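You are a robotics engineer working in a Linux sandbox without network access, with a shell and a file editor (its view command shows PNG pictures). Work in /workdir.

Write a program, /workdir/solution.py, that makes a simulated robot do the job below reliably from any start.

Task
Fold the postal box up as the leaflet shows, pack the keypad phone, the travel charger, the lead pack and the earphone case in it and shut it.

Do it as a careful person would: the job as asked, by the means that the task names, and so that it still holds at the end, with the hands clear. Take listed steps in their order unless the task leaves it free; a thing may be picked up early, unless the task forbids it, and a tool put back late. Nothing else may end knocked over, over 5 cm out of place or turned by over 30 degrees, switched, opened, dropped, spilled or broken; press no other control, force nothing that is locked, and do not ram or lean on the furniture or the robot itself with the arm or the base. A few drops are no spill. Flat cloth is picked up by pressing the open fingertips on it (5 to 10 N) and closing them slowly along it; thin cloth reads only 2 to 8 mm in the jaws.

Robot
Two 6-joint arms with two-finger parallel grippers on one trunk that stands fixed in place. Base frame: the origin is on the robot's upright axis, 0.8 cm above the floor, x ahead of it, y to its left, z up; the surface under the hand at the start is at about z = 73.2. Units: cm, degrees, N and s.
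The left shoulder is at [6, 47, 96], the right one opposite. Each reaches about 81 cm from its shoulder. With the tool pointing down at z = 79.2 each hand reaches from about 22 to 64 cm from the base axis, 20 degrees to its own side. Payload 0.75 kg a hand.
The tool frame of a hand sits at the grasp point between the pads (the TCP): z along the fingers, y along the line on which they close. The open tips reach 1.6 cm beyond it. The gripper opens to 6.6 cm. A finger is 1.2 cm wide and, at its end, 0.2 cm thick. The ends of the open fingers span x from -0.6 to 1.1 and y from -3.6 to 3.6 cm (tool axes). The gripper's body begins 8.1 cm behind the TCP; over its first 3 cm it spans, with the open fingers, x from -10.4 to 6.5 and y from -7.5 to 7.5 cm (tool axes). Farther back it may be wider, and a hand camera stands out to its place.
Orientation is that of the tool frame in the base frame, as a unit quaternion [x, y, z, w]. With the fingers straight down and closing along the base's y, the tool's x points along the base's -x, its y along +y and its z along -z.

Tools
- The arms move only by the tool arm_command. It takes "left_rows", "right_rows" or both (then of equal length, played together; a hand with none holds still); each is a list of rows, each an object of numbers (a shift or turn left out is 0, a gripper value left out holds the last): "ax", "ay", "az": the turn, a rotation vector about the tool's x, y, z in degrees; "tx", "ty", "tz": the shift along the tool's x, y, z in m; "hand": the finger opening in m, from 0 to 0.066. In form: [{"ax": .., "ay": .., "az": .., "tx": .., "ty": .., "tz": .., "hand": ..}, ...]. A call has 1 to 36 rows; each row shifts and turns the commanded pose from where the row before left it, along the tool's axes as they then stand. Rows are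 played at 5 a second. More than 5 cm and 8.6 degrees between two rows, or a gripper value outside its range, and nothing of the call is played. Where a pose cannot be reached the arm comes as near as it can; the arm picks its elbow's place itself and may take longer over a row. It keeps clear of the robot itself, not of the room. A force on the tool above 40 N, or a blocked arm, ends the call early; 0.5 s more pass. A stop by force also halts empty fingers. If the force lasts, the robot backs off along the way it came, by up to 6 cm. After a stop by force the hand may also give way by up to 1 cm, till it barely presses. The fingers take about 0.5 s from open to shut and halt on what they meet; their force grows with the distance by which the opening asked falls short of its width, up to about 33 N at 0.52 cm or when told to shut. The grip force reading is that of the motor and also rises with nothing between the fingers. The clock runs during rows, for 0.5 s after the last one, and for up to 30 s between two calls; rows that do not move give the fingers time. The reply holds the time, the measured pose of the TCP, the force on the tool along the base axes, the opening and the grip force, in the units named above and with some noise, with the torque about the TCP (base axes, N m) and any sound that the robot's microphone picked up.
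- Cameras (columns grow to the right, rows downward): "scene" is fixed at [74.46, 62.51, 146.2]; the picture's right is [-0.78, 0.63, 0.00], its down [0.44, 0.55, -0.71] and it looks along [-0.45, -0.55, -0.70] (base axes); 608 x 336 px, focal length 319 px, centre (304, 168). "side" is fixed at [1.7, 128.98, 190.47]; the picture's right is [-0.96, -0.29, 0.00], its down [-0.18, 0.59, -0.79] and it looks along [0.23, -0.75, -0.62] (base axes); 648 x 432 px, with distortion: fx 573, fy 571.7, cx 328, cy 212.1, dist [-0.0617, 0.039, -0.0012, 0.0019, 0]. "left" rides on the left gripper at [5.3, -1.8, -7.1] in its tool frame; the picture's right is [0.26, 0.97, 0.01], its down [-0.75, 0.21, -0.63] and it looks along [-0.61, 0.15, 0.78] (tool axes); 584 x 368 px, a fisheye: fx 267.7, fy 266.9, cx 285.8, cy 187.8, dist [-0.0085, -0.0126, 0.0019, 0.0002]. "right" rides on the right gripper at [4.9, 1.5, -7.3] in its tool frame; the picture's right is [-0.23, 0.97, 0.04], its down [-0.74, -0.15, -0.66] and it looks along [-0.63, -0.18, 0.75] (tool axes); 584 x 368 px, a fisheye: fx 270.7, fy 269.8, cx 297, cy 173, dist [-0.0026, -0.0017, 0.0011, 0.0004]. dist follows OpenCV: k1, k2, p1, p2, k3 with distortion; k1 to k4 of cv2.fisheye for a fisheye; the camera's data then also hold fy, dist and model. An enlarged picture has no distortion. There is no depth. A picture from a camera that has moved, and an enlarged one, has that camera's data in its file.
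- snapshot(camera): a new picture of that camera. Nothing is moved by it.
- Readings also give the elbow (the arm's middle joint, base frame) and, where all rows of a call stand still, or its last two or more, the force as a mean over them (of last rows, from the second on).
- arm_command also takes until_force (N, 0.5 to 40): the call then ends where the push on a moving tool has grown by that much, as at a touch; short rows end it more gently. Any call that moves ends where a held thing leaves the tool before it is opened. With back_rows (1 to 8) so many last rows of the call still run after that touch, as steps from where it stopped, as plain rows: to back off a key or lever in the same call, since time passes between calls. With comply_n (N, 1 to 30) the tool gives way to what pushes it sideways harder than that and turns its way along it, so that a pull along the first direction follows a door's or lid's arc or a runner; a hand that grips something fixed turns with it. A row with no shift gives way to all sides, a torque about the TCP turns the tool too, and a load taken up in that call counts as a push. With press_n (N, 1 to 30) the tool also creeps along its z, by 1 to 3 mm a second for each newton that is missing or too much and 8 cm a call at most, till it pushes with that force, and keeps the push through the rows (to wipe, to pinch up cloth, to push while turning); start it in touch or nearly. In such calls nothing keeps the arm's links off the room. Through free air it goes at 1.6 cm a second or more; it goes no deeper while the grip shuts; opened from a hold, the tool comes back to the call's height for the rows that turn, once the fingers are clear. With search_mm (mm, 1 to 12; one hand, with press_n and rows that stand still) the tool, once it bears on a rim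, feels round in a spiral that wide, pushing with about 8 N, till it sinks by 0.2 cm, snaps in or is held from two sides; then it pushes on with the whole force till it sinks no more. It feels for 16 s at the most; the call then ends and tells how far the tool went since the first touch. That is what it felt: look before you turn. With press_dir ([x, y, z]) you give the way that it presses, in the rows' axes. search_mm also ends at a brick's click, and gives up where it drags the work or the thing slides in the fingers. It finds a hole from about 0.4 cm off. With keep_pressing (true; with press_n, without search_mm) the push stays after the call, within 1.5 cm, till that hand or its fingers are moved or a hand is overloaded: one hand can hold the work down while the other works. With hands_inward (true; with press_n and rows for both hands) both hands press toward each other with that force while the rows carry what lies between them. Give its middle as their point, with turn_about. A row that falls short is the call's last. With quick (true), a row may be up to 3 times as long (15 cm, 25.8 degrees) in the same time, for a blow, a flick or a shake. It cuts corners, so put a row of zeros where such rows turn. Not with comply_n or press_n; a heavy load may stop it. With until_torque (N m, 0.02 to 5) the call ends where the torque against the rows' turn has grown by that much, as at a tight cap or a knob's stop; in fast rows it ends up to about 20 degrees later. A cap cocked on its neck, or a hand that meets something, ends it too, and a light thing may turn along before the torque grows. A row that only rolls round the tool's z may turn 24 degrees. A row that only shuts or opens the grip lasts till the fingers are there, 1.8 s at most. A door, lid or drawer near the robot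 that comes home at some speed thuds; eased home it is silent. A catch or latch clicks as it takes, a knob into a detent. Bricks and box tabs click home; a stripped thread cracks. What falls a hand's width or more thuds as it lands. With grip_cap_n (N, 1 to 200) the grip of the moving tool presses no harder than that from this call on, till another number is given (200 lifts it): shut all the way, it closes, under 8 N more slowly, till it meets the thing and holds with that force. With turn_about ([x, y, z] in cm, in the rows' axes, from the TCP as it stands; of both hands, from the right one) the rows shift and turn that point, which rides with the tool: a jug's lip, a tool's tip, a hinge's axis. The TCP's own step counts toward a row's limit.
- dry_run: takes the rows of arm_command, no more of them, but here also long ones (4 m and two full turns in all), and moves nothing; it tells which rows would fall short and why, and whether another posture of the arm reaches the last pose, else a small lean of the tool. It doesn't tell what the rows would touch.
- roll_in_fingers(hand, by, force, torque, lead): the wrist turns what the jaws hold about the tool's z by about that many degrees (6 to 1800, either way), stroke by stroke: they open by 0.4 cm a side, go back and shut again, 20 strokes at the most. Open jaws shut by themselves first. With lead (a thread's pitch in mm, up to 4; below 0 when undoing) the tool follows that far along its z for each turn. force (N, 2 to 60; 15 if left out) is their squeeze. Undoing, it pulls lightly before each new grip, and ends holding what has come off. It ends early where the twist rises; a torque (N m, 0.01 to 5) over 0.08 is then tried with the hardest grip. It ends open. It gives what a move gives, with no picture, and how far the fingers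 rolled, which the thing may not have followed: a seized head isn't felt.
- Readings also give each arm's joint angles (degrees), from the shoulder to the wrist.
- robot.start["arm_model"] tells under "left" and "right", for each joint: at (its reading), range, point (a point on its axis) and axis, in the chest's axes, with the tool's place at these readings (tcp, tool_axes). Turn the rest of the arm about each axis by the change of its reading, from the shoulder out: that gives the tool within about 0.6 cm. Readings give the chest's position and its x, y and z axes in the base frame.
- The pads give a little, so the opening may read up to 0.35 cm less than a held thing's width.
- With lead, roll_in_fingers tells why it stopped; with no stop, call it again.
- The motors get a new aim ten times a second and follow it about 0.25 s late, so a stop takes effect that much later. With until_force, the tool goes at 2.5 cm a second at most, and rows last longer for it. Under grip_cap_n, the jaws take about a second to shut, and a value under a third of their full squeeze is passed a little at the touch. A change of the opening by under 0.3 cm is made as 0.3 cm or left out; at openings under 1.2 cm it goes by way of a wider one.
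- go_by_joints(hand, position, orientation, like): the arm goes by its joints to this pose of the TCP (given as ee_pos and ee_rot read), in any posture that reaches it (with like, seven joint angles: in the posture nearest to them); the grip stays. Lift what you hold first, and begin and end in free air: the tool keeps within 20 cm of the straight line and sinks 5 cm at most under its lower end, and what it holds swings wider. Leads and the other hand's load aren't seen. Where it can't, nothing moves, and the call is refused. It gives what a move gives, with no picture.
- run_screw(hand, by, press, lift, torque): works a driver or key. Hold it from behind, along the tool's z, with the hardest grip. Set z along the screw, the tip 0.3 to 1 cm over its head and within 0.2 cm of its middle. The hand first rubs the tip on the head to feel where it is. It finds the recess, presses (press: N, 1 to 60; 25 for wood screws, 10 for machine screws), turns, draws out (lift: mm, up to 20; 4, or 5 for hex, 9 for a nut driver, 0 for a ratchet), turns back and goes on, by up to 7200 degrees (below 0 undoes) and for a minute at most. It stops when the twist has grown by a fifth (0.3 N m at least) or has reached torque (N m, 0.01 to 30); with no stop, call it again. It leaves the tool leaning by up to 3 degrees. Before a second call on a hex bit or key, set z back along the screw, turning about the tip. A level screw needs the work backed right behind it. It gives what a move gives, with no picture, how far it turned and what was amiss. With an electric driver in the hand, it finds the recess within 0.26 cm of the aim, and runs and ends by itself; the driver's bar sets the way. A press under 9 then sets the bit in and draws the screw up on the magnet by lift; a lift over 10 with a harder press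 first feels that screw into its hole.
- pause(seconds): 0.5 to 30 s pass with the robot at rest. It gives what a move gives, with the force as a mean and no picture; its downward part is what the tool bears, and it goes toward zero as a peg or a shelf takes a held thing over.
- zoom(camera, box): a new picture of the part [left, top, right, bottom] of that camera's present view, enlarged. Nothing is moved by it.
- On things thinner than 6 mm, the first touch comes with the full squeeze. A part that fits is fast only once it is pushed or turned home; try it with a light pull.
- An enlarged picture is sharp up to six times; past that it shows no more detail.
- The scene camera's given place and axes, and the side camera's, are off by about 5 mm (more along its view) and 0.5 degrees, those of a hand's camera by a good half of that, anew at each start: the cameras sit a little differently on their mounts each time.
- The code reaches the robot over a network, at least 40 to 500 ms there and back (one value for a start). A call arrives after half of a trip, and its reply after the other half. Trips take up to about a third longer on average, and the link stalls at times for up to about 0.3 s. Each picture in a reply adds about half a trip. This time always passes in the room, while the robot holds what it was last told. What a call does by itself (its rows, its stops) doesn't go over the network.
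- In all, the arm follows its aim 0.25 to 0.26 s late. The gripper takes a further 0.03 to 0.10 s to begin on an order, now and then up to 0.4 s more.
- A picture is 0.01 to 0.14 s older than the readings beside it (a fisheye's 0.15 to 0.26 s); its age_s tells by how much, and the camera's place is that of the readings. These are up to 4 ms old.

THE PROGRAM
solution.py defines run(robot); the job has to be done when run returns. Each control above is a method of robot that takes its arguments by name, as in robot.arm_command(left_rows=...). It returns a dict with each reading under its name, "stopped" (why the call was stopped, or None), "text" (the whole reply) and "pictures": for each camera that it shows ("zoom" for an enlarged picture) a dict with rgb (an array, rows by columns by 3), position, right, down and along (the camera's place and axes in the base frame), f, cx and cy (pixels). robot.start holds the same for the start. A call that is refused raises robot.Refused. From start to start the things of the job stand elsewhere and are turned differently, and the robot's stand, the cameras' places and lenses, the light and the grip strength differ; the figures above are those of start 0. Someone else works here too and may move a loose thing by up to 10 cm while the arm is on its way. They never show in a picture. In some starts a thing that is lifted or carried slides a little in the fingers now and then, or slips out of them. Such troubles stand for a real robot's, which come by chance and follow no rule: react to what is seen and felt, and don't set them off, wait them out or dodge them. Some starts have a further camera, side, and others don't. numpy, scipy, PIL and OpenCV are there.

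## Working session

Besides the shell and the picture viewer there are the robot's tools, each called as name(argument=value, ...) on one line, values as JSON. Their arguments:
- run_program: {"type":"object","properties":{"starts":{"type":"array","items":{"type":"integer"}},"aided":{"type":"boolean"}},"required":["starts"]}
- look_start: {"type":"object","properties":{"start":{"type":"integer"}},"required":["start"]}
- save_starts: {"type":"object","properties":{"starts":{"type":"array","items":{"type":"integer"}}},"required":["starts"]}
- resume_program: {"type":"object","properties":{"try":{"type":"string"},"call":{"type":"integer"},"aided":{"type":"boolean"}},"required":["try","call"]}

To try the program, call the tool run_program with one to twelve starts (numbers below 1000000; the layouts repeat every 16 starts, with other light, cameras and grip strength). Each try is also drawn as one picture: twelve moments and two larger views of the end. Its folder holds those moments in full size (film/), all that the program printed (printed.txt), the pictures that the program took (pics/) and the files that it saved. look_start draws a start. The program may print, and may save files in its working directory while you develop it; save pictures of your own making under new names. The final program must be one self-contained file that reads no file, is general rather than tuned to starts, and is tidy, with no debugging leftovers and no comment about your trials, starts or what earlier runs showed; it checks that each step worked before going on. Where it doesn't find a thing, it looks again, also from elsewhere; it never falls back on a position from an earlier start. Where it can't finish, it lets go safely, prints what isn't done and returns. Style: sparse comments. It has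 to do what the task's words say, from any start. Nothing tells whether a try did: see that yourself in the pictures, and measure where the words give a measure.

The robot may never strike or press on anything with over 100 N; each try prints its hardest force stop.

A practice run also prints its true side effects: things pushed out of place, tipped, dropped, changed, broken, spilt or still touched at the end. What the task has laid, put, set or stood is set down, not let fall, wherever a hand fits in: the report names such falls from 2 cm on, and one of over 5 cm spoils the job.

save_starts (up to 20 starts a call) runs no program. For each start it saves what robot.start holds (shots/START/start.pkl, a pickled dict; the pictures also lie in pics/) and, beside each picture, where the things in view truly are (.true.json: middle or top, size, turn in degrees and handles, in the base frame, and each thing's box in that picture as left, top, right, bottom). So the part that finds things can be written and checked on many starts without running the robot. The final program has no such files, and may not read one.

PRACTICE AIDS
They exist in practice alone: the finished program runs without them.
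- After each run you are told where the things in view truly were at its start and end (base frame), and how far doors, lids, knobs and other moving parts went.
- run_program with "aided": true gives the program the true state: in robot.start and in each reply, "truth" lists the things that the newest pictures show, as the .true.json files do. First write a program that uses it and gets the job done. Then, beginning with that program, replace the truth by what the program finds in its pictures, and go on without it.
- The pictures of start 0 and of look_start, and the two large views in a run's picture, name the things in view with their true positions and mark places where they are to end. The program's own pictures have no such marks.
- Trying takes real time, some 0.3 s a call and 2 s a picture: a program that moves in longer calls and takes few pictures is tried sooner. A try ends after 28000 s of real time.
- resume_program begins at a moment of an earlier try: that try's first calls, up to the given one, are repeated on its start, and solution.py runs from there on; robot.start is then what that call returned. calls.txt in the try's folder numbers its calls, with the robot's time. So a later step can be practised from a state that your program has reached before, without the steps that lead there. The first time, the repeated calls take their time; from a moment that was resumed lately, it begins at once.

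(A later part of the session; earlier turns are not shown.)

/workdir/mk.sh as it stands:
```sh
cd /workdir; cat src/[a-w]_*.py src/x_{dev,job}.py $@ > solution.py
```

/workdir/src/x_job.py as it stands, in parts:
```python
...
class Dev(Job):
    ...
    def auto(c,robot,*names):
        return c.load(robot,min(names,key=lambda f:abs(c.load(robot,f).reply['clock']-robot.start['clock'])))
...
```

```bash
cd /workdir && cat src/h_x_survey.py src/h_y_handle.py
```

```text
TENT_WIDTH, TENT_DEPTH, TENT_HEIGHT = 42.4, 19.3, 26.5


class Surveyor(Watcher):
    """Gets to know the table, and uses the flat blank as a target for measuring the arms' and cameras' errors."""

    def balance(self, sights, pts, tint, ranks):
        """Takes the colour cast out of each camera by the darker or the brighter of these points."""
        for camera in {sight.camera for sight in sights}:
            seen = np.vstack([sample(sight.rgb, sight.pixels(pts))[sight.sees(pts, [PLATFORM])]
                              for sight in sights if sight.camera is camera])
            if len(seen) > 40:
                low, high = np.percentile(seen.sum(1), ranks)
                gains = tint / (np.median(seen[(seen.sum(1) >= low) & (seen.sum(1) <= high)], 0) + 1)
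                camera.gains = gains / gains.mean()
        for sight in sights:
            sight.develop()

    def calibrate(self, sights, reaches):
        self.fit(sights, {'place': np.array([5, 5, 2, 10]), **{sight.camera: sight.camera.SPREAD for sight in sights}}, reaches)
        self.table = self.box.place[2, 3] - HALF
        return self.agreement(sights)

    def find_blank(self, sights):
        def attempt(place):
            self.box.place = place
            for sight in sights:
                sight.camera.errors = 0 * sight.camera.SPREAD
            self.balance(sights, apply(place, FACES.point), CARD_TINT, (40, 85))
            return self.calibrate(sights, (4, 4, 3, 2, 1.5, 1, 0.6, 0.4))

        self.box = Box(shift(42, 0, self.table))
        self.balance(sights, block(np.arange(28, 62, 2), np.arange(-48, 49, 2), [self.table]), np.array([0.97, 1, 1.03]), (10, 40))
        return attempt(max(self.guesses(sights, 25, [(yaw - 50, yaw, yaw + 50) for yaw in range(0, 360, 90)]), key=attempt))

    def find_leaflet(self, sights):
        """The leaflet is a white tent that stands on the dark mat."""
        across = np.linspace(-0.48, 0.48, 15) * TENT_WIDTH
        face = np.array([(t * TENT_DEPTH / 2, y, t * TENT_HEIGHT) for t in (0.03, 0.1, 0.3, 0.6) for y in across])
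        around = np.vstack([block((-1, -3), across, [0]), block((0, 2, 4), np.r_[across[[0, -1]] * 1.1, across[[0, -1]] * 1.2], [0])])
        masks = [sight.softened(2 * sight.pale + sight.card - 1, 0.7, (60, 0, self.table)) for sight in sights]

        def place(p):
            return shift(p.x, p.y, self.table) @ turn(Z, p.yaw)

        def cost(p):
            return sum(sign * sample(mask, sight.pixels(apply(place(p), pts))).sum(1)
                       for sight, mask in zip(sights, masks) for sign, pts in ((-1, face), (1.5, around)))

        foot = place(min((self.search(cost, dict(x=(45, 62, 85), y=(-30, 0, 30), yaw=(-40, 0, 40))) for _ in range(3)), key=lambda p: p.score))
        self.fixtures = [prism(rectangle(inset, TENT_DEPTH - inset, -TENT_WIDTH / 2, TENT_WIDTH / 2), -1, top * TENT_HEIGHT) @ inv(foot)
                         for inset, top in ((0, 0.3), (2.9, 0.63), (6, 1))]

    def plan_view(self, sights, masks):
        """For each square centimetre of the table's plane, the share of the pictures in which a mask holds."""
        grid = block(np.arange(110), np.arange(-80, 80), [self.table])
        seen = np.array([sight.sees(grid, self.fixtures + [PLATFORM]) for sight in sights])
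        marked = np.array([sample(mask, sight.pixels(grid)) for sight, mask in zip(sights, masks)])
        return grid, np.float32((marked * seen).sum(0) / (seen.sum(0) + 0.1))

    def find_top(self, sights):
        """The table has a wooden rim round its mat, and the room's wall at its right end."""
        grid, wood = self.plan_view(sights, [sight.card for sight in sights])
        wood = cv2.GaussianBlur((wood * (distance(self.box.solids(None, self.box.place), grid) > 1)).reshape(110, -1).T, (0, 0), 1.5)
        along = np.linspace(-0.48, 0.48, 40)
        ring = np.vstack([block((-0.5, 0.5), along, [0]), block(along[::2], (-0.5, 0.5), [0])])

        def line(p, ring, margin):
            return apply(shift(p.x, p.y) @ turn(Z, p.yaw), ring * vec(p.depth + margin, p.width + margin, 0)[..., None, :])[..., :2]

        def cost(p):
            return (sample(wood, line(p, ring, -11) - grid[0, :2]) - sample(wood, line(p, ring, -2) - grid[0, :2])).sum(1)

        ranges = dict(x=(40, 58, 75), y=(-20, 0, 20), yaw=(-25, 0, 25), depth=(62, 70, 78), width=(108, 120, 132))
        best = min((self.search(cost, ranges, 50) for _ in range(4)), key=lambda p: p.score)
        self.top = line(best, vec(*rectangle(-0.5, 0.5, -0.5, 0.5).T, 0), 0)
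        self.walls = [prism(line(best, vec(*rectangle(-2, 2, -2, -0.5).T, 0), 0), 0, 300)]

    def find_item(self, name, sights, on_edge=False):
        """Notes the thing where most of these pictures agree that it lies."""
        others = self.things(self.items.get(name))
        found = [(weight, item) for sight in sights for weight, item in sight.spot(name, on_edge, self.table, self.top, self.scenery())
                 if name != 'travel charger' or distance(others, item.place[:3, 3]) > 0]

        def support(entry):
            return entry[0] + sum(weight for weight, item in found if gap(item.place, entry[1].place)[0] < 1.5)

        if found:
            self.items[name] = max(found, key=support)[1]
        return bool(found)

    def find_clutter(self, sights):
        grid, taken = self.plan_view(sights, [sight.card + sight.pale for sight in sights])
        known = self.fixtures + self.things() + self.box.solids(None, self.box.place)
        for hull in clumps(grid[(taken > 0.7) & (distance(known, grid) > 4) & (outside_by(self.top, grid) < -4), :2], 1):
            place, length, width = enclosing(hull, self.table)
            if width > 3:
                self.fixtures.append(prism(rectangle(-length, length, -width, width) / 2, -1, 12) @ inv(place))

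    def viewpoints(self, arm, target, near, far, slant=52, count=1000):
        """Free poses, as joint angles, from which the hand's camera has the target just beyond the fingers."""
        draw = self.random.uniform
        R = rot(Z, draw(-180, 180, count)) @ rot(X, slant * draw(0, 1, count) ** 0.7) @ rot(Z, draw(-180, 180, count)) @ DOWN
        T = pose(R, target + draw(-3, 3, (count, 3)) * (1, 1, 0)) @ shift(z=-draw(near, far, count)) @ turn(X, draw(-24, -8, count)) @ inv(arm.camera)
        cost, q = self.hand_cost(arm, T, WIDE, self.box.solids(None, self.box.place), room=4)
        other, balls = self.other(arm), arm.balls(q, WIDE)
        cost += self.crowding(balls, other.balls(other.aim, other.opening)) + short_of(-T[:, 2, 2], 0.45)
        cost += short_of(distance(self.fixtures + [PLATFORM], balls[0][:, :-7]) - balls[1][:-7], 3).max(1)
        return q[cost == 0]

    def look_from(self, arm, q):
        with suppress(Failed):
            self.travel(arm, arm.true_pose(q), WIDE, rest=2)
        return self.snap(arm)

    def tour(self, arm, count=12):
        """Pictures of the blank with the joints in as many different positions as may be."""
        options = self.viewpoints(arm, apply(self.box.place, 7.5 * Y) + 8 * arm.sign * Y, 24, 36)
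        chosen, sights = [arm.aim], []
        for _ in range(count):
            chosen.append(options[norm((options[:, None] - chosen) / options.std(0)).min(1).argmax()])
        while len(chosen) > 1:
            chosen = sorted(chosen[1:], key=lambda q: gap(arm.goal, arm.true_pose(q))[1] + np.abs(q - arm.aim).max())
            sights.append(self.look_from(arm, chosen[0]))
        self.park(arm)
        return sights

    def peek(self, pts, near, far, slant=52):
        """A picture by a free hand, from where the fewest of these points are hidden."""
        def hidden(option):
            arm, q = option
            sights[arm].T = arm.camera_pose(q)
            return 0.001 * np.abs(q - arm.aim).max() - sights[arm].sees(pts, hiding).mean()

        sights, hiding = {arm: Sight(arm.picture, arm, self.arms, WIDE) for arm in self.arms if not arm.engaged}, self.scenery()
        options = [(arm, q) for arm in sights for q in self.viewpoints(arm, pts.mean(0), near, far, slant)[:15]]
        return [self.look_from(*min(options, key=hidden))] if options else []

    def overview(self):
        return [self.snap(camera) for camera in self.stands + self.arms]

    def close_ups(self):
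        corners = apply(self.box.place, self.box.corners())
        return [self.enlarge(stand, np.vstack([corners, corners + 5 * Z])) for stand in self.stands]

    def survey(self):
        sights = [Sight(self.robot.start['pictures'][camera.side], camera, self.arms) for camera in self.stands + self.arms]
        for _ in range(3):
            self.find_blank(sights)
            self.find_leaflet(sights)
            self.find_top(sights)
            for arm in self.arms:
                self.park(arm)
            first = self.close_ups() + self.overview()
            self.find_blank(first)
            toured = [sight for arm in self.arms for sight in self.tour(arm)]
            sights = self.overview()
            self.balance(first + toured + sights, apply(self.box.place, FACES.point), CARD_TINT, (40, 85))
            self.calibrate(first + toured + sights, (2.5, 2, 1.5, 1, 0.6, 0.4, 0.25))
            if min(map(self.agreement, (first, toured, sights))) > 0.65:
                break
        else:
            raise Failed('the blank is not to be found')
        self.find_top(toured + sights)
        for name in ITEMS:
            if not self.find_item(name, toured + sights):
                self.locate(name)
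        self.find_clutter(toured + sights)

    def look(self, loose=()):
        sights = self.close_ups() + [self.snap(arm) for arm in self.arms]
        wanted = EDGES.panel == list(PANELS).index(loose[0].names[0] if loose else 'front')
        for _ in range(3):
            if self.measure(sights, loose):
                return True
            frames = (self.box.place @ stacked(self.box.panels()))[EDGES.panel[wanted]]
            sights += self.peek(carried(frames, EDGES.point[wanted]), 18, 30) or self.overview()
        if self.agreement(sights) < 0.4:
            raise Failed('the box does not look as it should')
        return False

    def locate(self, name):
        """Looks at a thing from close above, and all over the table where it is not there."""
        def found(sights):
            return self.find_item(name, sights) or attempt > 2 and self.find_item(name, sights, True)

        for attempt in range(10):
            if name in self.items and found(self.peek(self.items[name].corners(1), 20, 29, 20 + 4 * attempt)):
                return self.items[name]
            if attempt == 1:
                for arm in self.arms:
                    self.park(arm)
            if not found(self.overview()) and attempt:
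                found(self.peek(block((35, 55), np.add((-8, 8), (35, -35, 12, -12)[attempt % 4]), [self.table]), 28, 38))
        raise Failed(f'the {name} is not to be found')


FREE = np.zeros(6)


class Handler(Surveyor):
    """Brings a hand to its work, and takes the things from one place to another."""

    def gather(self):
        for arm in self.arms:
            if arm.drift > 0.01 and not any(each.engaged for each in self.arms):
                self.realign(arm)
                if arm.drift > 0.2:
                    self.park(arm)
                    self.realign(arm)

    def hover(self, arm, T, opening):
        self.gather()
        self.travel(arm, self.box.place @ T @ shift(z=-7), opening)

    def descend(self, arm, T, short=1.2):
        self.move(arm, self.box.place @ T @ shift(z=-short))
        self.settle(arm)
        self.move(arm, self.box.place @ T, step=short / 3)
        arm.engaged = True

    def press(self, arm, T, force):
        self.hover(arm, T, 0)
        self.descend(arm, T)
        self.move(arm, arm.goal, wrench(-min(force, 18) * Z, TIP_Z * arm.goal[:3, 2]))
        if force > 18:
            most = min(26 / norm(arm.force), 4.9 / arm.give(arm.aim, arm.push)[1], force / 18)
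            self.move(arm, arm.goal, arm.push * max(most, 0.9))

    def withdraw(self, arm):
        if not arm.engaged:
            return
        if arm.push.any():
            self.move(arm, arm.goal, FREE)
        self.move(arm, arm.goal @ shift(z=[-1.5, -7]), step=1.6)
        arm.engaged, arm.bias = False, FREE

    def pick(self, p, item):
        arm = p.arm
        T = item.place @ Put.grip(p)
        self.gather()
        self.travel(arm, T @ shift(3, 0, -11), WIDE, rest=2)
        if not self.find_item(item.name, [self.snap(arm)], item.on_edge) or gap(item.place, self.items[item.name].place)[0] > 1.2:
            raise Failed(f'the {item.name} has moved')
        for T in T @ shift(y=[0, 0.5, -0.5]):
            arm.bias = FREE
            self.move(arm, shift(z=item.size[2] + 3) @ T)
            self.descend(arm, inv(self.box.place) @ shift(z=item.size[2] - 1.3) @ T, 1.8)
            self.settle(arm, 0.5, 1)
            if (arm.pose - arm.goal)[2, 3] < 0.55:
                break
        else:
            raise Failed(f'the fingers do not get round the {item.name}')
        self.move(arm, T, step=0.4)
        self.jaws(arm, 0, rest=5, grip_cap_n=9)
        if abs(arm.opening - item.size[1]) > 1.3:
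            raise Failed(f'the {item.name} is not in the jaws')
        arm.load = self.items[item.name] = item

    def flight(self, arm, target, grip):
        """The hand's poses on the lowest easy way of its load, bowed round what stands high and turning either way."""
        item, t = arm.load, np.linspace(0, 1, 25)
        straight = np.array([blend(item.place, target, share) for share in t])
        card, panels = apply(self.box.place, self.box.points()), self.box.solids(None, self.box.place)

        def way(bow, extra):
            places = shift(bow * sin(180 * t)) @ straight @ turn(Z, extra * t)
            off, tops = outside_by(item.outline(), apply(inv(places), card)), card[:, 2] - self.table
            heights = np.maximum(np.where(off < 3.5, tops + 1.3, 3.3), np.where(off < 9, tops - 5, 0)).max(1)
            poses = shift(z=heights) @ places @ grip
            cost, q = self.hand_cost(arm, poses, WIDE, panels, room=1, but=item)
            cost += short_of(-outside_by(self.top, places[:, :3, 3]), 4) + 0.05 * heights
            return cost.max() + 0.003 * np.abs(np.diff(q, axis=0)).sum(), poses

        return min((way(*option) for option in product((0, -5, -10, -16, 5, 10), (0, 360, -360))), key=lambda entry: entry[0])[1]

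    def fly(self, arm, target, grip):
        self.move(arm, self.flight(arm, target, grip), step=1.6, angle=7)
        self.settle(arm)
        arm.load.place = target
        if arm.opening < 1:
            raise Failed(f'the {arm.load.name} has slipped out')

    def transfer(self, p, item, target, boxed=False):
        """Takes a thing to a target; one in the box goes with the box if that is moved meanwhile."""
        arm, grip, slot = p.arm, Put.grip(p), inv(self.box.place) @ target
        self.park(self.other(arm))
        try:
            self.pick(p, item)
            self.move(arm, shift(z=0.8) @ arm.goal, step=0.4)
            self.fly(arm, target, grip)
            if boxed:
                self.look()
                target = self.box.place @ slot
                if gap(item.place, target)[0] > 0.5:
                    self.fly(arm, target, grip)
            self.move(arm, shift(z=[2.5, 0.6]) @ target @ grip, step=1)
            self.settle(arm, 0.2, 1)
            self.move(arm, shift(z=-0.1) @ target @ grip, step=0.25)
            self.jaws(arm, arm.opening + 0.7, rest=2)
        finally:
            if arm.load:
                spot = arm.pose @ inv(grip)
                item.place = shift(*spot[:2, 3], self.table) @ turn(Z, heading(spot))
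            self.let_go(arm)

    def let_go(self, arm):
        """Sets down what the hand still holds, and lifts the fingers clear."""
        held, arm.load = arm.load and arm.asked == 0 and arm.opening > 1, None
        if held:
            self.move(arm, shift(z=self.table + 2.2 - arm.goal[2, 3]) @ arm.goal, step=0.5)
        if arm.engaged:
            self.jaws(arm, arm.asked or arm.opening + 1, grip_cap_n=200)
            self.move(arm, shift(z=[2.5, 8]) @ arm.goal, step=1.2)
        arm.engaged, arm.bias = False, FREE

    def in_reach(self, item):
        return self.by_either(lambda arm, p: self.hand_cost(arm, item.place @ Put.grip(p), WIDE, [], but=item)[0], Put.ranges).fault < 0.7

    def set_aside(self, name, taken):
        """Moves a thing away from the points that the work will take up; one that cannot be grasped slides under the fingertips."""
        item, card = self.locate(name), apply(self.box.place, self.box.points())
        radius, others, grasped = item.size[0] / 2, self.things(item) + self.fixtures, self.in_reach(item)

        def place(p, share=1.0):
            return shift(share * p.dx, share * p.dy) @ item.place @ turn(Z, grasped * p.yaw)

        def touch(p):
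            return Put.grip(p) if grasped else hand(shift(z=item.size[2]) @ turn(Z, p.way) @ turn(X, p.lean), p.slant)

        def free(T, pts):
            middle = T[:, :3, 3]
            return np.min([norm(middle[:, None, :2] - pts[:, :2]).min(1) - 2, distance(others, middle), -outside_by(self.top, middle)], 0)

        def cost(arm, p):
            hands = [(item.place @ touch(p), WIDE * grasped), (place(p) @ touch(p), 0), (place(p) @ Put.grip(p), WIDE)]
            total = sum(self.hand_cost(arm, T, opening, self.box.solids(), self.box.place, but=item)[0] for T, opening in hands)
            total += 0.2 * short_of(59, norm((place(p)[:, :3, 3] - arm.kin.shoulder)[:, :2]))
            total += 0 if grasped else sum(short_of(free(place(p, share), card), radius - 1) for share in (0.3, 0.65))
            return total + short_of(free(place(p), np.vstack([card, *taken])), radius + 3)

        ranges = dict(yaw=(-90, 0, 90), **Put.ranges, **({} if grasped else dict(way=(-270, 0, 270), lean=(-40, 0, 40), slant=(-62, 0, 62))))
        p = self.by_either(cost, dict(dx=(-30, 0, 30), dy=(-40, 0, 40), **ranges), 35)
        if p.fault > 3:
            return False
        if grasped:
            self.transfer(p, item, place(p))
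        else:
            self.press(p.arm, inv(self.box.place) @ item.place @ touch(p), 4)
            self.move(p.arm, place(p) @ touch(p), step=0.8)
            self.withdraw(p.arm)
            item.place = place(p)
        return True
```

```bash
cd /workdir && cat src/f_sight.py src/h_watch.py
```

```text
CARD_TINT = np.array([1.19, 1.0, 0.7])


class Stand:
    """A camera that is fixed in the room."""

    SPREAD = np.array([0.5, 0.5, 1.0, 0.009, 0.009, 0.009])

    def __init__(self, start, side):
        self.side, self.view = side, View(start['pictures'][side])
        self.errors, self.gains = np.zeros(6), np.ones(3)

    def camera_pose(self, q, errors):
        return self.view.T @ twist(errors)


class Sight(View):
    """A picture, with where the arms were in it."""

    def __init__(self, pic, camera, arms, opening=None):
        super().__init__(pic)
        self.camera, self.q = camera, None
        self.open = np.zeros((self.h, self.w), np.float32)
        self.open[3:-3, 3:-3] = 1
        balls = [np.c_[arm.balls(arm.q, arm.opening)][-13 * (arm is camera):] for arm in arms]
        self.balls = np.vstack(balls) + (0, 0, 0, 0.6)
        if camera in arms:
            self.q = camera.kin.inverse(self.T @ inv(camera.camera))
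            cv2.circle(self.open, (self.w // 2, self.h // 2), int(0.485 * self.w) + 100, 0, 200)
            for finger in fingers(opening or camera.opening):
                outline = cv2.convexHull(np.int32(self.pixels(finger, camera.camera @ twist(camera.errors[12:]))))
                cv2.fillConvexPoly(self.open, outline, 0)
                cv2.polylines(self.open, [outline], True, 0, 24)
        self.develop()

    def develop(self):
        self.T = self.camera.camera_pose(self.q, self.camera.errors)
        self.colour = cv2.GaussianBlur(np.float32(self.rgb * self.camera.gains), (0, 0), 0.7)
        red, green, blue = cv2.split(cv2.GaussianBlur(self.colour, (0, 0), 1.0))
        self.card = np.clip(20 * (red - blue) / (red + green + blue + 30) - 1.1, 0, 1) * (red < 1.7 * green) * (red > green)
        self.tone = self.colour[..., 0] - 0.5 * self.colour[..., 2]
        self.pale = np.float32(self.colour.min(2) > min(20 + 1.7 * np.percentile(green[self.open > 0], 15), 150)) * (1 - self.card)

    def softened(self, mask, size, at):
        return cv2.GaussianBlur(mask * self.open, (0, 0), size * self.f[0] / norm(self.T[:3, 3] - at))

    def sees(self, pts, solids):
        eye = self.T[:3, 3]
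        rays, far = unit(pts - eye), norm(pts - eye)
        centres = self.balls[:, :3] - eye
        along = np.clip(rays @ centres.T, 0, far[:, None])
        behind_arm = (norm(centres) ** 2 - along * (2 * rays @ centres.T - along) < self.balls[:, 3] ** 2).any(1)
        return (sample(self.open, self.pixels(pts)) > 0.99) & ~behind_arm & ~blocked(solids, eye, rays, far - 0.45)

    def edges(self, box, others, reach, bent=None, chosen=slice(None)):
        """Seeks the card's outline and its dark cut edges within reach of where they should be."""
        index = np.arange(len(EDGES.panel))[chosen]
        frames, eye = (box.place @ stacked(box.panels(bent)))[EDGES.panel[index]], self.T[:3, 3]
        pts, normal, fluted = carried(frames, EDGES.point[index]), frames[:, :3, 2], EDGES.fluted[index]
        way = carried(frames, EDGES.point[index] + EDGES.way[index]) - pts
        ray, out = unit(pts - eye), np.cross(way, normal)
        across = unit(np.cross(way, ray))
        face, band = -(ray * normal).sum(1), -(ray * out).sum(1)
        across *= np.where((across * out).sum(1) < 0, -1, 1)[:, None]
        lift = HALF * np.sign(face) * np.where(band < 0, 1, fluted - 1.0)
        scale, slabs = self.f[0] / norm(pts - eye), box.solids(bent, box.place)
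        beyond = pts + across * np.maximum(0.45, 3.5 / scale)[:, None]
        outline = ~blocked(slabs, eye, unit(beyond - eye), 999)
        width = 2 * HALF * abs((across * normal).sum(1)) * scale * (band > 0)
        raised = EDGES.cut[index] & (pts[:, 2] > box.place[2, 3] + 1.2)
        due = (outline | raised | fluted & (width > 0.8)) & self.sees(pts + normal * HALF * np.sign(face)[:, None], slabs + others)
        if not due.any():
            return None
        index, lift, pts, normal, way, across, scale, outline, width = (
            a[due] for a in (index, lift, pts, normal, way, across, scale, outline, width))
        pts = pts + normal * lift[:, None]
        px = self.pixels(pts)
        tangent, outward = self.pixels(pts + 0.2 * way) - px, unit(self.pixels(pts + 0.1 * across) - px)[:, None]
        steps = np.linspace(-1, 1, 31)
        span = np.maximum(reach * scale, 2.5)[:, None, None] * outward
        line, side = px[:, None] + span * steps[:, None], (1.5 + width / 2)[:, None, None] * outward
        inner, middle, outer = (sum(sample(self.tone, line + k * side + t * tangent[:, None]) for t in (-1, 0, 1)) for k in (-1, 0, 1))
        within, without = (sample(self.card, line + k * (side + 2 * outward)) for k in (-1, 1))
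        strength = np.where(outline[:, None], abs(inner - outer), 1.3 * (abs(inner - middle) + abs(outer - middle))) / (inner.max(1)[:, None] + 30)
        rows, peaks = np.arange(len(px)), (strength >= np.roll(strength, 1, 1)) & (strength > np.roll(strength, -1, 1))
        merit = strength * peaks * within * np.where(outline[:, None], 1 - 0.7 * without, without) * (1 - 0.5 * steps ** 2)
        best = merit[:, 1:-1].argmax(1) + 1
        before, top, after = (strength[rows, best + k] for k in (-1, 0, 1))
        step = steps[best] + np.clip((after - before) / np.maximum(2 * top - before - after, 1e-6), -1, 1) / 30
        spot = px + span[:, 0] * step[:, None]
        plane = unit(np.cross(self.rays(spot, np.eye(4)), self.rays(spot + unit(tangent), np.eye(4))))
        return SimpleNamespace(sight=self, panel=EDGES.panel[index], point=EDGES.point[index] + lift[:, None] * Z, plane=plane,
                               found=merit[rows, best] > 0.14, due=np.where(outline, 0.5, 0.3), blur=np.hypot(0.6 / scale, 0.03 + reach / 8), px=px, spot=spot)

    def spot(self, name, on_edge, level, top, solids):
        """Whole patches of a thing's colour and size, each with a weight."""
        size, marks = np.take(ITEMS[name][0], (0, 2, 1) if on_edge else (0, 1, 2)), ITEMS[name][1]
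        eye, found = self.T[:3, 3], []
        px = np.argwhere(marks(*cv2.split(self.colour), self.pale) & (self.open > 0))[:, ::-1]
        pts = self.on_plane(np.vstack([px, (0, 0)]), level)
        for hull in clumps(pts[outside_by(top, pts) < 1, :2], 0.5):
            raised = np.float32(hull + (eye[:2] - hull) * 0.85 * size[2] / (eye[2] - level))
            area, foot = cv2.intersectConvexConvex(hull, raised) if len(hull) > 3 else (0, None)
            if area > 0.5 * size[0] * size[1]:
                place, length, width = enclosing(foot, level)
                misfit = max(abs(length / size[0] - 1), abs(width / size[1] - 1))
                around = vec(*(hull + 0.3 * unit(hull - hull.mean(0))).T, level + 0.8)
                if misfit < 0.27 + 0.2 * on_edge and area > 0.7 * length * width and self.sees(around, solids).mean() > 0.87:
                    weight = self.f[0] * (eye[2] - level) ** 4 / norm(eye - place[:3, 3]) ** 5 / max(misfit, 0.15)
                    found.append((weight, Item(name, place, (length, width, size[2]))))
        return found


class Watcher(Planner):
    """Finds the box in the pictures and keeps track of it."""

    JITTER = np.repeat((0.04, 0.0008), 3)

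    def __init__(self, robot):
        super().__init__(robot)
        self.stands = [Stand(robot.start, name) for name in robot.start['pictures'] if name not in SIDES]

    def snap(self, camera):
        return Sight(self.robot.snapshot(camera=camera.side)['pictures'][camera.side], camera, self.arms)

    def enlarge(self, stand, pts):
        view = stand.view
        px = view.pixels(pts, stand.camera_pose(None, stand.errors))
        low = np.clip(px.min(0) - 10, 0, (view.w - 60, view.h - 40))
        high = np.clip(px.max(0) + 10, low + (60, 40), (view.w, view.h))
        reply = self.robot.zoom(camera=stand.side, box=[int(v) for v in (*low, *high)])
        return Sight(reply['pictures']['zoom'], stand, self.arms)

    def matches(self, sights, reach, *more):
        others = [PLATFORM] + self.fixtures + self.things()
        return [match for match in (sight.edges(self.box, others, reach, *more) for sight in sights) if match]

    def guesses(self, sights, far, yaws):
        """For each range of turns, the place where the box covers the most card."""
        start, pts = self.box.place, carried(stacked(self.box.panels())[FACES.panel], FACES.point)
        masks, middle = [sight.softened(sight.card, 0.6, start[:3, 3]) for sight in sights], shift(*pts.mean(0)[:2])

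        def place(p):
            return shift(p.dx, p.dy) @ start @ middle @ turn(Z, p.yaw) @ inv(middle)

        def cost(p):
            return -100 * sum(sample(mask, sight.pixels(apply(place(p), pts))).mean(1) for sight, mask in zip(sights, masks))

        return [place(self.search(cost, dict(dx=(-far, 0, far), dy=(-far, 0, far), yaw=yaw), 18, 30)) for yaw in yaws]

    def fit(self, sights, spreads, reaches, chosen=slice(None)):
        """Adjusts the box's place, creases and cameras, each within its spread, till the edges lie on those seen."""
        box = self.box
        spreads = {**spreads, **dict.fromkeys(sights, self.JITTER)}
        state = {'place': np.r_[box.place[:3, 3], heading(box.place)], **box.angles, **dict.fromkeys(sights, np.zeros(6)),
                 **{camera: camera.errors for camera in self.arms + self.stands}}
        ends = np.cumsum([np.size(spread) for spread in spreads.values()])
        slots = {key: np.arange(end - np.size(spread), end).reshape(np.shape(spread)) for (key, spread), end in zip(spreads.items(), ends)}
        x = np.zeros(ends[-1])
        for camera in set(self.arms + self.stands) & set(spreads):
            x[slots[camera]], state[camera] = camera.errors / spreads[camera], 0

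        def value(key, x):
            return state[key] + x[..., slots[key]] * spreads[key] if key in slots else state[key]

        def place(x):
            return pose(rot(Z, value('place', x)[..., 3]), value('place', x)[..., :3])

        def misses(match, x):
            sight = match.sight
            eye = sight.camera.camera_pose(sight.q, value(sight.camera, x)) @ twist(value(sight, x))
            frames = (inv(eye) @ place(x))[..., None, :, :] @ stacked(panel_poses({name: value(name, x) for name in PANELS}))
            return (carried(frames[:, match.panel], match.point) * match.plane).sum(-1) * match.found / match.blur

        for reach in reaches:
            parts = []
            for match in self.matches(sights, reach, None, chosen):
                used = np.hstack([slots[key] for key in ('place', *PANELS, match.sight, match.sight.camera) if key in slots])
                miss = misses(match, np.vstack([x, x + 0.002 * np.eye(len(x))[used]]))
                parts.append((used, x[used], miss[0], (miss[1:] - miss[0]) / 0.002))
            for loose in (4, 2, 1, 1):
                known, pull = np.eye(len(x)), x.copy()
                for used, then, miss, slope in parts:
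                    miss = miss + (x[used] - then) @ slope
                    weighted = slope * 0.3 / (1 + (miss / loose / 2) ** 2) ** 2
                    known[np.ix_(used, used)] += weighted @ slope.T
                    pull[used] += weighted @ miss
                x = x - np.linalg.solve(known, pull)
            box.place = place(x)
            box.angles = {name: float(value(name, x)) for name in PANELS}
            for sight in sights:
                sight.camera.errors = value(sight.camera, x)
                sight.T = sight.camera.camera_pose(sight.q, sight.camera.errors) @ twist(value(sight, x))
        doubt = np.sqrt(np.diag(np.linalg.inv(known)))
        return {key: doubt[slot] * spreads[key] for key, slot in slots.items()}

    def agreement(self, sights, chosen=slice(None)):
        return np.concatenate([np.zeros(10)] + [match.found for match in self.matches(sights, 0.25, None, chosen)]).mean()

    def follow(self, sights, chosen):
        """Finds the box's place by the chosen edges, also where it has been moved."""
        def attempt(place):
            self.box.place = place
            self.fit(sights, {'place': np.array([2, 2, 0.001, 5])}, (1.6, 1.6, 1, 0.6, 0.4), chosen)
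            return self.agreement(sights, chosen), self.box.place

        tried = [attempt(self.box.place)]
        if tried[0][0] < 0.55:
            tried += [attempt(place) for place in self.guesses(sights, 12, [(yaw - 12, yaw, yaw + 12) for yaw in (-24, 0, 24)])]
        self.box.place = max(tried, key=lambda entry: entry[0] + 0.08 * (entry is tried[0]))[1]

    def scan(self, sights, loose):
        """Tries the loose creases through their ranges."""
        def bent(angles):
            return {name: angle for group, angle in zip(loose, angles) for name in group.names}

        def merit(angles, reach):
            return sum((match.found - match.due).sum() for match in self.matches(sights, reach, bent(angles)))

        reach = 0.9 if 'lid' in loose[-1].names else 0.4
        rough = sorted(product(*(np.arange(group.low, group.high + 1, 7.0) for group in loose)), key=lambda angles: -merit(angles, reach))
        fine = [np.add(near, step) for near in rough[:4] for step in product((-2.3, 0, 2.3), repeat=len(loose))]
        self.box.angles.update(bent(max(fine, key=lambda angles: merit(angles, 0.3))))

    def measure(self, sights, loose):
        """Brings the box up to date; tells whether the loose panels were seen well."""
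        names = {name for group in loose for name in group.names}
        moved = np.array([bool(lineage(name) & names) for name in PANELS])[EDGES.panel]
        self.follow(sights, ~moved)
        if loose:
            self.scan(sights, loose)
        spreads = {name: 8.0 if name in names else 3.0 for name, angle in self.box.angles.items() if name in names or angle}
        before = self.box.angles
        doubt = self.fit(sights, {'place': np.array([1, 1, 0.001, 3]), **spreads}, (0.5, 0.35, 0.25))
        self.box.angles.update({name: before[name] for name in spreads if name not in names})
        return self.agreement(sights) > 0.55 and (not loose or doubt[loose[0].names[0]] < 2.5 and self.agreement(sights, moved) > 0.5)
```

```bash
cd /workdir && cat > /tmp/r.py <<'E'
def main(robot):
    s=Dev.auto(robot,'089_start118/914')
    Dev.dump=lambda *a:0
    s.once()
E
bash mk.sh /tmp/r.py; ls runs | tail -14; grep -n "Shut" runs/089_start114/dev.txt runs/089_start111/dev.txt
```

```text
087_start97
087_start99
088_start11
089_start105
089_start107
089_start108
089_start109
089_start110
089_start111
089_start112
089_start114
089_start116
089_start118
090_start118
runs/089_start114/dev.txt:273:CK 919 Shut back 152 t=1558
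runs/089_start114/dev.txt:295:CK 971 Shut back 156.98650078137365 t=1646
runs/089_start111/dev.txt:322:CK 1064 Shut back 152 t=1652
runs/089_start111/dev.txt:343:CK 1110 Shut back 152 t=1720
runs/089_start111/dev.txt:363:CK 1157 Shut back 158.5884141037439 t=1783
runs/089_start111/dev.txt:374:CK 1186 Shut back 152 t=1850
runs/089_start111/dev.txt:392:CK 1231 Shut back 157.85367273265703 t=1906
runs/089_start111/dev.txt:400:CK 1251 Shut back 152 t=1952
runs/089_start111/dev.txt:409:CK 1281 Shut back 152 t=2035
runs/089_start111/dev.txt:431:CK 1344 Shut back 152 t=2167
runs/089_start111/dev.txt:447:CK 1393 Shut back 152 t=2241
runs/089_start111/dev.txt:463:CK 1442 Shut back 152 t=2314
```

resume_program(try="089_start118", call=914, aided=true)

```text
start 118: the program ran to its end; ended at 1580 s after 66 calls; force stops 0; side effects: post box lid is still touched; picture: runs/091_start118/film.png
truly, at the start (base frame, cm): postal box middle [42.6, 4.8, 75.0], turned -170.0 degrees; keypad phone middle [28.9, 32.0, 75.7], turned 128.0 degrees; postal box inside top [42.6, 4.6, 75.1], turned -170.0 degrees; travel charger middle [50.0, 32.9, 75.8], turned 174.0 degrees; lead pack middle [46.4, -41.3, 75.8], turned -123.0 degrees; earphone case middle [38.7, -36.0, 75.8], turned -59.0 degrees; postal box right lid wing middle [33.9, -19.1, 75.0], turned to 0.0 degrees (shut 90.0, open 0.0); postal box lid middle [46.2, -16.6, 75.0], turned to 0.0 degrees (shut 90.0, open 0.0); postal box right back ear middle [31.0, -8.4, 75.0], turned to 0.0 degrees (shut 90.0, open 0.0); postal box lid flap middle [48.0, -26.6, 75.0], turned to 0.0 degrees (shut 90.0, open 0.0); postal box back wall middle [44.4, -6.2, 75.0], turned to -0.0 degrees (shut 90.0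, open 0.0); postal box right front ear middle [27.2, 13.6, 75.0], turned to -0.0 degrees (shut 90.0, open 0.0); postal box right side middle [29.1, 2.5, 75.0], turned to 0.0 degrees (shut 90.0, open 0.0); postal box left lid wing middle [58.7, -14.8, 75.0], turned to 0.0 degrees (shut 90.0, open 0.0); postal box front wall middle [40.7, 15.7, 75.0], turned to -0.0 degrees (shut 90.0, open 0.0); postal box wall top middle [40.2, 18.5, 75.0], turned to -0.0 degrees (shut 90.0, open 0.0)
truly, at the end (base frame, cm): postal box middle [42.4, -3.2, 75.0], turned 179.0 degrees; keypad phone middle [45.3, -7.2, 76.0], turned -90.0 degrees; postal box inside top [42.4, -3.4, 75.1], turned 179.0 degrees; travel charger middle [37.8, -0.2, 76.1], turned -90.0 degrees; lead pack middle [47.1, -0.6, 76.1], turned -92.0 degrees; earphone case middle [36.2, -6.9, 76.1], turned -1.0 degrees; postal box lid flap middle [42.4, 3.3, 85.2], turned to 88.4 degrees (shut 90.0, open 0.0); postal box wall top middle [42.5, 5.2, 79.9], turned to 79.3 degrees (shut 90.0, open 0.0); postal box lid middle [42.3, -5.0, 83.4], turned to 69.6 degrees (shut 90.0, open 0.0); postal box inner wall middle [42.5, 4.8, 77.6], turned to 99.7 degrees (shut 90.0, open 0.0); postal box front wall middle [42.5, 5.5, 77.4], turned to 89.5 degrees (shut 90.0, open 0.0); postal box right front ear middle [34.2, 5.2, 77.5], turned to 89.6 degrees (shut 90.0, open 0.0); postal box right lid wing middle [31.6, -3.7, 81.9], turned to 87.5 degrees (shut 90.0, open 0.0); postal box back wall middle [42.3, -12.1, 77.4], turned to 84.4 degrees (shut 90.0, open 0.0); postal box left lid wing middle [53.1, -4.0, 81.9], turned to 89.6 degrees (shut 90.0, open 0.0); postal box left back ear middle [50.6, -11.6, 77.4],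 turned to 89.4 degrees (shut 90.0, open 0.0)
truly, parts that move: postal box right lid wing turns from 90 (shut) to 0 (open) degrees: 0 at the start, 0 to 87.6 on the way, 87.5 at the end; postal box lid turns from 90 (shut) to 0 (open) degrees: 0 at the start, 0 to 84.9 on the way, 69.6 at the end; postal box right back ear turns from 90 (shut) to 0 (open) degrees: 0 at the start, 0 to 92.5 on the way, 89.1 at the end; postal box lid flap turns from 90 (shut) to 0 (open) degrees: 0 at the start, 0 to 154 on the way, 88.4 at the end; postal box back wall turns from 90 (shut) to 0 (open) degrees: -0 at the start, -0 to 90.6 on the way, 84.4 at the end; postal box right front ear turns from 90 (shut) to 0 (open) degrees: -0 at the start, -0 to 89.6 on the way, 89.6 at the end; postal box right side turns from 90 (shut) to 0 (open) degrees: 0 at the start, 0 to 88.9 on the way, 88.9 at the end; postal box left lid wing turns from 90 (shut) to 0 (open) degrees: 0 at the start, 0 to 89.7 on the way, 89.6 at the end
```

```bash
cd /workdir && cat runs/091_start118/dev.txt | cut -c1-220; sed -n '/CK 914/,$p' runs/089_start118/dev.txt | cut -c1-200 | head -70
```

```text
CK 914 Shut back 152 t=1469
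 plan along=-0.0 pitch=0.2 lean=-62.0 spin=180.0 hpitch=4.7 hspin=180.0 fault=0.0 score=0.0 right
  look 920 [42.4 -7.1] 179.0 d0.08 ag0.87  rim=84/79! inner=95/100! wing+=92/88!
    . 929 back 46/48 lid 10/10 flap 63 e [-0.1 -0.2 -0.1] w 6.58 m0.0  box [ 0.1 -0.1  0. ] -1 0 
    . 930 back 65/63 lid 10/13 flap 63 e [-0.   0.1 -0.3] w 6.58 m-0.3  box [ 0.1 -0.1  0. ] -1 0 
    . 931 back 84/81 lid 10/16 flap 63 e [ 0.1 -0.1 -0.2] w 6.58 m-0.0  box [ 0.1 -0.1  0. ] -1 0 
    . 932 back 90/90 lid 24/22 flap 63 e [ 0.  -0.  -0.2] w 6.58 m-0.2  box [ 0.1 -0.3  0. ] -1 0 
    . 933 back 90/90 lid 43/46 flap 63 e [ 0.1 -0.2 -0.2] w 6.6 m-0.4  box [ 0.1 -0.3  0. ] -1 0 
    . 934 back 90/91 lid 62/62 flap 63 e [ 0.  -0.2 -0.2] w 6.6 m-1.0  box [ 0.1 -0.3  0. ] -1 0 
    . 935 back 90/91 lid 62/64 flap 63 e [-0.   0.1 -0.3] w 6.6 m0.0  box [ 0.1 -0.2  0. ] -1 0 
  look 940 [42.5 -7. ] 179.0 d0.19 ag0.67  rim=84/79! back ear-=87/92! back ear+=86/92! inner=95/100! wing+=92/88!
    . 946 back 90/90 lid 71/76 flap 75/65 flap 65 e [ 0.1 -0.2 -1.1] w 5.15 m0.0  box [ 0.2 -0.1  0. ] -1 0 
    . 947 back 90/90 lid 71/76 flap 92/80 flap 80 e [ 0.1 -0.5 -0.8] w 4.63 m0.0  box [ 0.2 -0.3  0. ] -1 0 
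    . 948 back 90/90 lid 71/76 flap 105/82 flap 82 e [-0.5 -1.  -0.7] w 4.19 m0.0  box [-0.  -0.2  0. ] -1 0 
    . 953 back 90/90 lid 80/76 flap 104/82 flap 82 e [-1.3 -0.7  1.3] w 4.16 m0.0  box [-0.   0.1  0. ] -2 0 
    . 954 back 90/90 lid 71/76 flap 113/81 flap 81 e [-0.7 -0.9 -0.2] w 3.82 m0.0  box [-0.   0.1  0. ] -1 0 
    . 959 back 90/86 lid 80/81 flap 112/76 flap 76 e [-1.2  0.1  2.5] w 3.74 m0.0  box [-0.4  0.7  0. ] -2 0 
    . 960 back 90/83 lid 71/63 flap 121/147 flap 147 e [2.8 2.9 1.1] w 3.15 m0.0  box [ 1.8 -2.5  0. ] 2 0 
    . 965 back 90/86 lid 80/80 flap 120/154 flap 154 e [2.6 1.9 0.1] w 3.2 m0.0  box [ 1.6 -2.4  0. ] 2 0 
    . 966 back 90/85 lid 83/71 flap 70/141 flap 141 e [1.9 2.6 1.9] w 4.84 m0.0  box [ 1.  -2.4  0. ] 1 0 
    . 967 back 90/90 lid 84/72 flap 40/129 flap 129 e [1.6 2.1 1.3] w 6.08 m0.0  box [ 0.9 -2.4  0. ] 0 0 
    . 968 back 90/90 lid 88/81 flap 35/123 flap 123 e [1.3 1.5 0.8] w 6.6 m0.0  box [ 0.7 -2.9  0. ] 0 0 
    . 969 back 90/90 lid 91/84 flap 35/122 flap 122 e [1.2 1.4 1.2] w 6.5 m0.0  box [ 0.7 -2.9  0. ] 0 0 
    . 970 back 90/90 lid 89/85 flap 35/121 flap 121 e [1.2 1.2 0.6] w 6.6 m0.0  box [ 0.6 -3.1  0. ] 0 0 
  look 976 [46.  -3.2] 179.0 d3.81 ag0.42 UNSURE back=85/84 lid=95/70! rim=84/79! inner=95/100! wing+=92/88!
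  look 978 [42.2 -3.1] 179.0 d0.11 ag0.82  back=85/84 lid=69/70 rim=84/79! inner=95/100! wing+=92/88!
END {'flap': 88.4, 'rim': 79.3, 'lid': 69.6, 'inner': 99.7, 'front': 89.5, 'front ear+': 89.6, 'wing+': 87.5, 'back': 84.4, 'wing-': 89.6, 'back ear-': 89.4}
CK 914 Shut back 152 t=1469
 plan along=-0.0 pitch=0.2 lean=-62.0 spin=180.0 hpitch=4.7 hspin=180.0 fault=0.0 score=0.0 right
  look 920 [42.4 -7.1] 179.0 d0.10 ag0.87  rim=84/79! inner=95/100! wing+=92/88!
    . 929 back 46/47 lid 10/9 flap 63 e [-0.1 -0.1 -0. ] w 6.58 m0.0  box [ 0.1 -0.1  0. ] -1 0 
    . 930 back 65/63 lid 10/13 flap 63 e [-0.   0.  -0.3] w 6.58 m-0.2  box [ 0.1 -0.1  0. ] -1 0 
    . 931 back 84/81 lid 10/16 flap 63 e [ 0.  -0.  -0.2] w 6.58 m-0.0  box [ 0.1 -0.1  0. ] -1 0 
    . 932 back 90/90 lid 24/21 flap nan e [-0.1  0.1 -0.3] w 6.58 m-0.1  box [ 0.1 -0.4  0. ] -1 0 
    . 933 back 90/90 lid 43/46 flap 63 e [ 0.2 -0.2 -0.2] w 6.6 m-0.3  box [ 0.2 -0.3  0. ] -1 0 
    . 934 back 90/91 lid 62/62 flap 63 e [ 0.1 -0.3 -0.2] w 6.6 m-0.8  box [ 0.1 -0.4  0. ] -1 0 
    . 935  flap 63 e [ 0.  -0.1 -0.1] w 0.0 m0.0  box [ 0.1 -0.3  0. ] -1 0 
    . 936  flap 63 e [ 0.  -0.  -0.1] w 0.0 m0.0  box [ 0.1 -0.3  0. ] -1 0 
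    . 943 back 90/57 lid 71/64 flap 75/152 flap 152 e [ 0.6  0.3 -0.8] w 5.02 m0.0  box [ 1.  -5.7  0. ] 6 0 
    . 944 back 90/58 lid 71/63 flap 92/152 flap 152 e [ 1.3  0.8 -1.2] w 4.5 m0.0  box [ 1.4 -6.   0. ] 6 0 
    . 945 back 90/60 lid 71/61 flap 101/154 flap 154 e [ 1.7  1.1 -1.1] w 4.16 m0.0  box [ 1.7 -6.2  0. ] 8 0 
    . 950 back 90/66 lid 80/54 flap 100/103 flap 103 e [ 1.2  0.7 -0.1] w 4.19 m0.0  box [ 1.7 -6.2  0. ] 8 0 
    . 951 back 90/54 lid 83/58 flap 70/133 flap 133 e [-0.1 -0.4 -0.1] w 4.19 m0.0  box [ 1.5 -6.4  0. ] 7 0 
    . 952 back 90/56 lid 84/52 flap 40/nan flap nan e [-0.5 -0.6 -0.2] w 5.49 m0.0  box [ 1.5 -6.4  0. ] 7 0 
    . 953 back 90/62 lid 88/42 flap 35/nan flap nan e [ 0.1 -0.6 -1.1] w 6.5 m0.0  box [ 1.5 -6.4  0. ] 7 0 
    . 954 back 90/62 lid 91/42 flap 35/nan flap nan e [ 0.1 -0.5 -0.9] w 6.45 m0.0  box [ 1.5 -6.4  0. ] 7 0 
    . 955 back 90/62 lid 89/41 flap 35/nan flap nan e [-0.2 -0.6 -0.7] w 6.5 m0.0  box [ 1.5 -6.5  0. ] 7 0 
  look 961 [41.  -0.7] -173.0 d0.09 ag0.91  back=48/48 lid=34/34 rim=84/79! inner=95/100! wing+=92/88!
CK 961 Shut back 152 t=1540
 plan along=-0.0 pitch=0.0 lean=-62.0 spin=180.0 hpitch=-0.1 hspin=180.0 fault=0.0 score=0.0 right
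  look 968 [41.  -0.7] -173.0 d0.08 ag0.79  rim=84/79! inner=95/100! flap=70/88! wing+=92/88!
    . 977 back 58/59 lid 34/35 flap nan e [ 0.1 -0.2  0. ] w 4.37 m0.0  box [ 0.  -0.1  0. ] 0 0 
    . 978 back 78/74 lid 34/43 flap nan e [ 0.  -0.1 -0. ] w 4.39 m-0.3  box [ 0.  -0.1  0. ] 0 0 
    . 979 back 90/90 lid 42/47 flap 88 e [ 0.6 -0.6 -0.4] w 6.6 m-0.5  box [ 0.1 -0.6  0. ] -1 0 
    . 980 back 90/90 lid 62/63 flap 88 e [ 0.4 -0.5 -0.3] w 6.6 m-1.3  box [ 0.1 -0.6  0. ] -1 0 
    . 981  flap 88 e [-0.  -0.4 -0.4] w 0.0 m0.0  box [ 0.  -0.6  0. ] 0 0 
    . 982  flap 88 e [-0.2 -0.3 -0.4] w 0.0 m0.0  box [-0.1 -0.6  0. ] -1 0 
    . 989 back 90/90 lid 71/71 flap 75/87 flap 87 e [-0.1 -0.1 -0.1] w 5.07 m0.0  box [-0.1 -0.8  0. ] -1 0 
    . 990 back 90/90 lid 71/72 flap 92/104 flap 104 e [-0.1  0.1 -0.2] w 4.29 m0.0  box [-0.1 -0.9  0. ] 0 0 
    . 991 back 90/90 lid 71/69 flap 101/119 flap 119 e [ 0.1  0.3 -0.1] w 4.11 m0.0  box [-0.  -1.2  0. ] -1 0 
    . 996 back 90/89 lid 80/79 flap 100/115 flap 115 e [0.1 0.3 0.4] w 4.13 m0.0  box [ 0.1 -1.2  0. ] -1 0 
    . 997 back 90/90 lid 83/82 flap 70/96 flap 96 e [-0.3 -0.5  0.1] w 4.16 m0.0  box [-0.  -1.2  0. ] -1 0 
    . 998 back 90/90 lid 84/83 flap 40/95 flap 95 e [-0.4 -0.4  0.1] w 5.46 m0.0  box [-0.  -1.2  0. ] -1 0 
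    . 999 back 90/90 lid 88/88 flap 35/92 flap 92 e [-0.2 -0.4 -0.1] w 6.5 m0.0  box [-0.  -1.2  0. ] -1 0 
    . 1000 back 90/90 lid 91/92 flap 35/88 flap 88 e [-0.2 -0.5 -0.2] w 6.47 m0.0  box [-0.  -1.2  0. ] -1 0 
    . 1001 back 90/88 lid 89/92 flap 35/88 flap 88 e [-0.3 -0.4 -0.1] w 6.47 m0.0  box [-0.  -1.2  0. ] -1 0 
  look 1007 [40.9  0.4] -173.0 d0.11 ag0.82  back=82/81 lid=60/61 rim=84/79! inner=95/100!
CK 1007 Shut back 152 t=1601
 plan along=0.0 pitch=0.0 lean=-62.0 spin=180.0 hpitch=0.0 hspin=180.0 fault=0.0 score=0.0 right
  look 1014 [41.   0.4] -173.0 d0.14 ag0.42 UNSURE lid=60/53! rim=84/79! inner=95/100! back=82/53! flap=70/88! wing+=92/88!
  look 1016 [40.7  0.4] -173.0 d0.60 ag0.37 UNSURE rim=84/79! inner=95/100! flap=70/88! wing+=92/88! lid=60/53!
  look 1018 [40.7  0.5] -174.0 d0.47 ag0.39 UNSURE rim=84/79! inner=95/100! wing+=92/88! flap=70/88!
trying again: stopped in row 4 (right hand): the force on the tool passed its limit at 40 N (the readings are from after the stop); the commanded pose is now the measured one
  look 1037 [42.2  2.5] -172.0 d0.12 ag0.85  back=52/52 lid=54/54 rim=84/79! inner=95/100! flap=70/88! wing+=92/86! wing-=90/85!
the lid does not stay shut
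  look 1044 [42.2  2.4] -172.0 d0.16 ag0.86  back=52/52 lid=55/54 wing+=92/86! rim=84/79! inner=95/100! flap=70/88!
CK 1044 Shut back 152 t=1672
 plan along=-0.2 pitch=-12.8 lean=-63.3 spin=180.0 hpitch=9.3 hspin=180.0 fault=0.0 score=0.1 right
  look 1049 [42.2  2.5] -172.0 d0.12 ag0.84  rim=84/79! inner=95/100! wing-=90/85!
    . 1058 back 61/62 lid 55/55 flap nan e [ 0.2 -0.2  0.1] w 2.6 m0.0  box [ 0.  -0.1 -0. ] -1 0 
    . 1059 back 79/70 lid 55/58 flap nan e [-0.1  0.3 -0. ] w 2.65 m-0.2  box [ 0.1 -0.6 -0. ] 0 0 
    . 1060 back 90/90 lid 62/69 flap 88 e [ 0.5 -0.6 -0.8] w 6.6 m0.2  box [ 0.2 -0.6 -0. ] 0 0 
    . 1061  flap 88 e [-0.2 -0.4 -0.1] w 0.0 m0.0  box [ 0.1 -0.5  0.1] -1 1 
    . 1062  flap 87 e [-0.1 -0.1 -0.2] w 0.0 m0.0  box [-0.1 -0.6 -0. ] 1 0 
    . 1069 back 90/88 lid 71/75 flap 75/87 flap 87 e [ 0.1 -0.1 -0.3] w 5.07 m0.0  box [-0.2 -1.  -0. ] 1 0 
    . 1070 back 90/88 lid 71/76 flap 92/101 flap 101 e [ 0.3 -0.1 -0.3] w 4.5 m0.0  box [-0.1 -1.3 -0. ] 1 0 
    . 1071 back 90/87 lid 71/76 flap 101/113 flap 113 e [ 0.4 -0.  -0.2] w 4.24 m0.0  box [-0.2 -1.4 -0. ] 2 0 
    . 1076 back 90/86 lid 80/82 flap 100/112 flap 112 e [0.2 0.2 0.3] w 4.16 m0.0  box [-0.2 -1.4 -0. ] 1 0 
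    . 1077 back 90/88 lid 83/85 flap 70/92 flap 92 e [-0.1 -0.2  0. ] w 4.16 m0.0  box [-0.1 -1.3 -0. ] 1 0 
    . 1078 back 90/88 lid 84/87 flap 40/91 flap 91 e [-0.2 -0.2 -0. ] w 5.46 m0.0  box [-0.1 -1.3 -0. ] 1 0 
    . 1079 back 90/90 lid 88/89 flap 35/91 flap 91 e [-0.1 -0.3 -0.1] w 6.47 m0.0  box [-0.1 -1.3 -0. ] 1 0 
    . 1080 back 90/90 lid 91/91 flap 35/89 flap 89 e [-0.  -0.5 -0.1] w 6.47 m0.0  box [-0.1 -1.3 -0. ] 1 0 
    . 1081 back 90/88 lid 89/91 flap 35/88 flap 88 e [-0.2 -0.4  0.1] w 6.47 m0.0  box [-0.1 -1.3 -0. ] 1 0 
  look 1087 [42.3  3.6] -170.0 d0.16 ag0.80  back=83/83 lid=63/64 rim=84/79! inner=95/100!
CK 1087 Shut back 153.055410408792 t=1727
 plan along=-0.0 pitch=-0.0 lean=-62.0 spin=180.0 hpitch=-0.1 hspin=180.0 fault=0.0 score=0.0 right
  look 1094 [42.3  3.6] -170.0 d0.21 ag0.43 UNSURE lid=63/55! rim=84/79! back=83/53! inner=95/100! flap=70/88! wing+=92/88!
```

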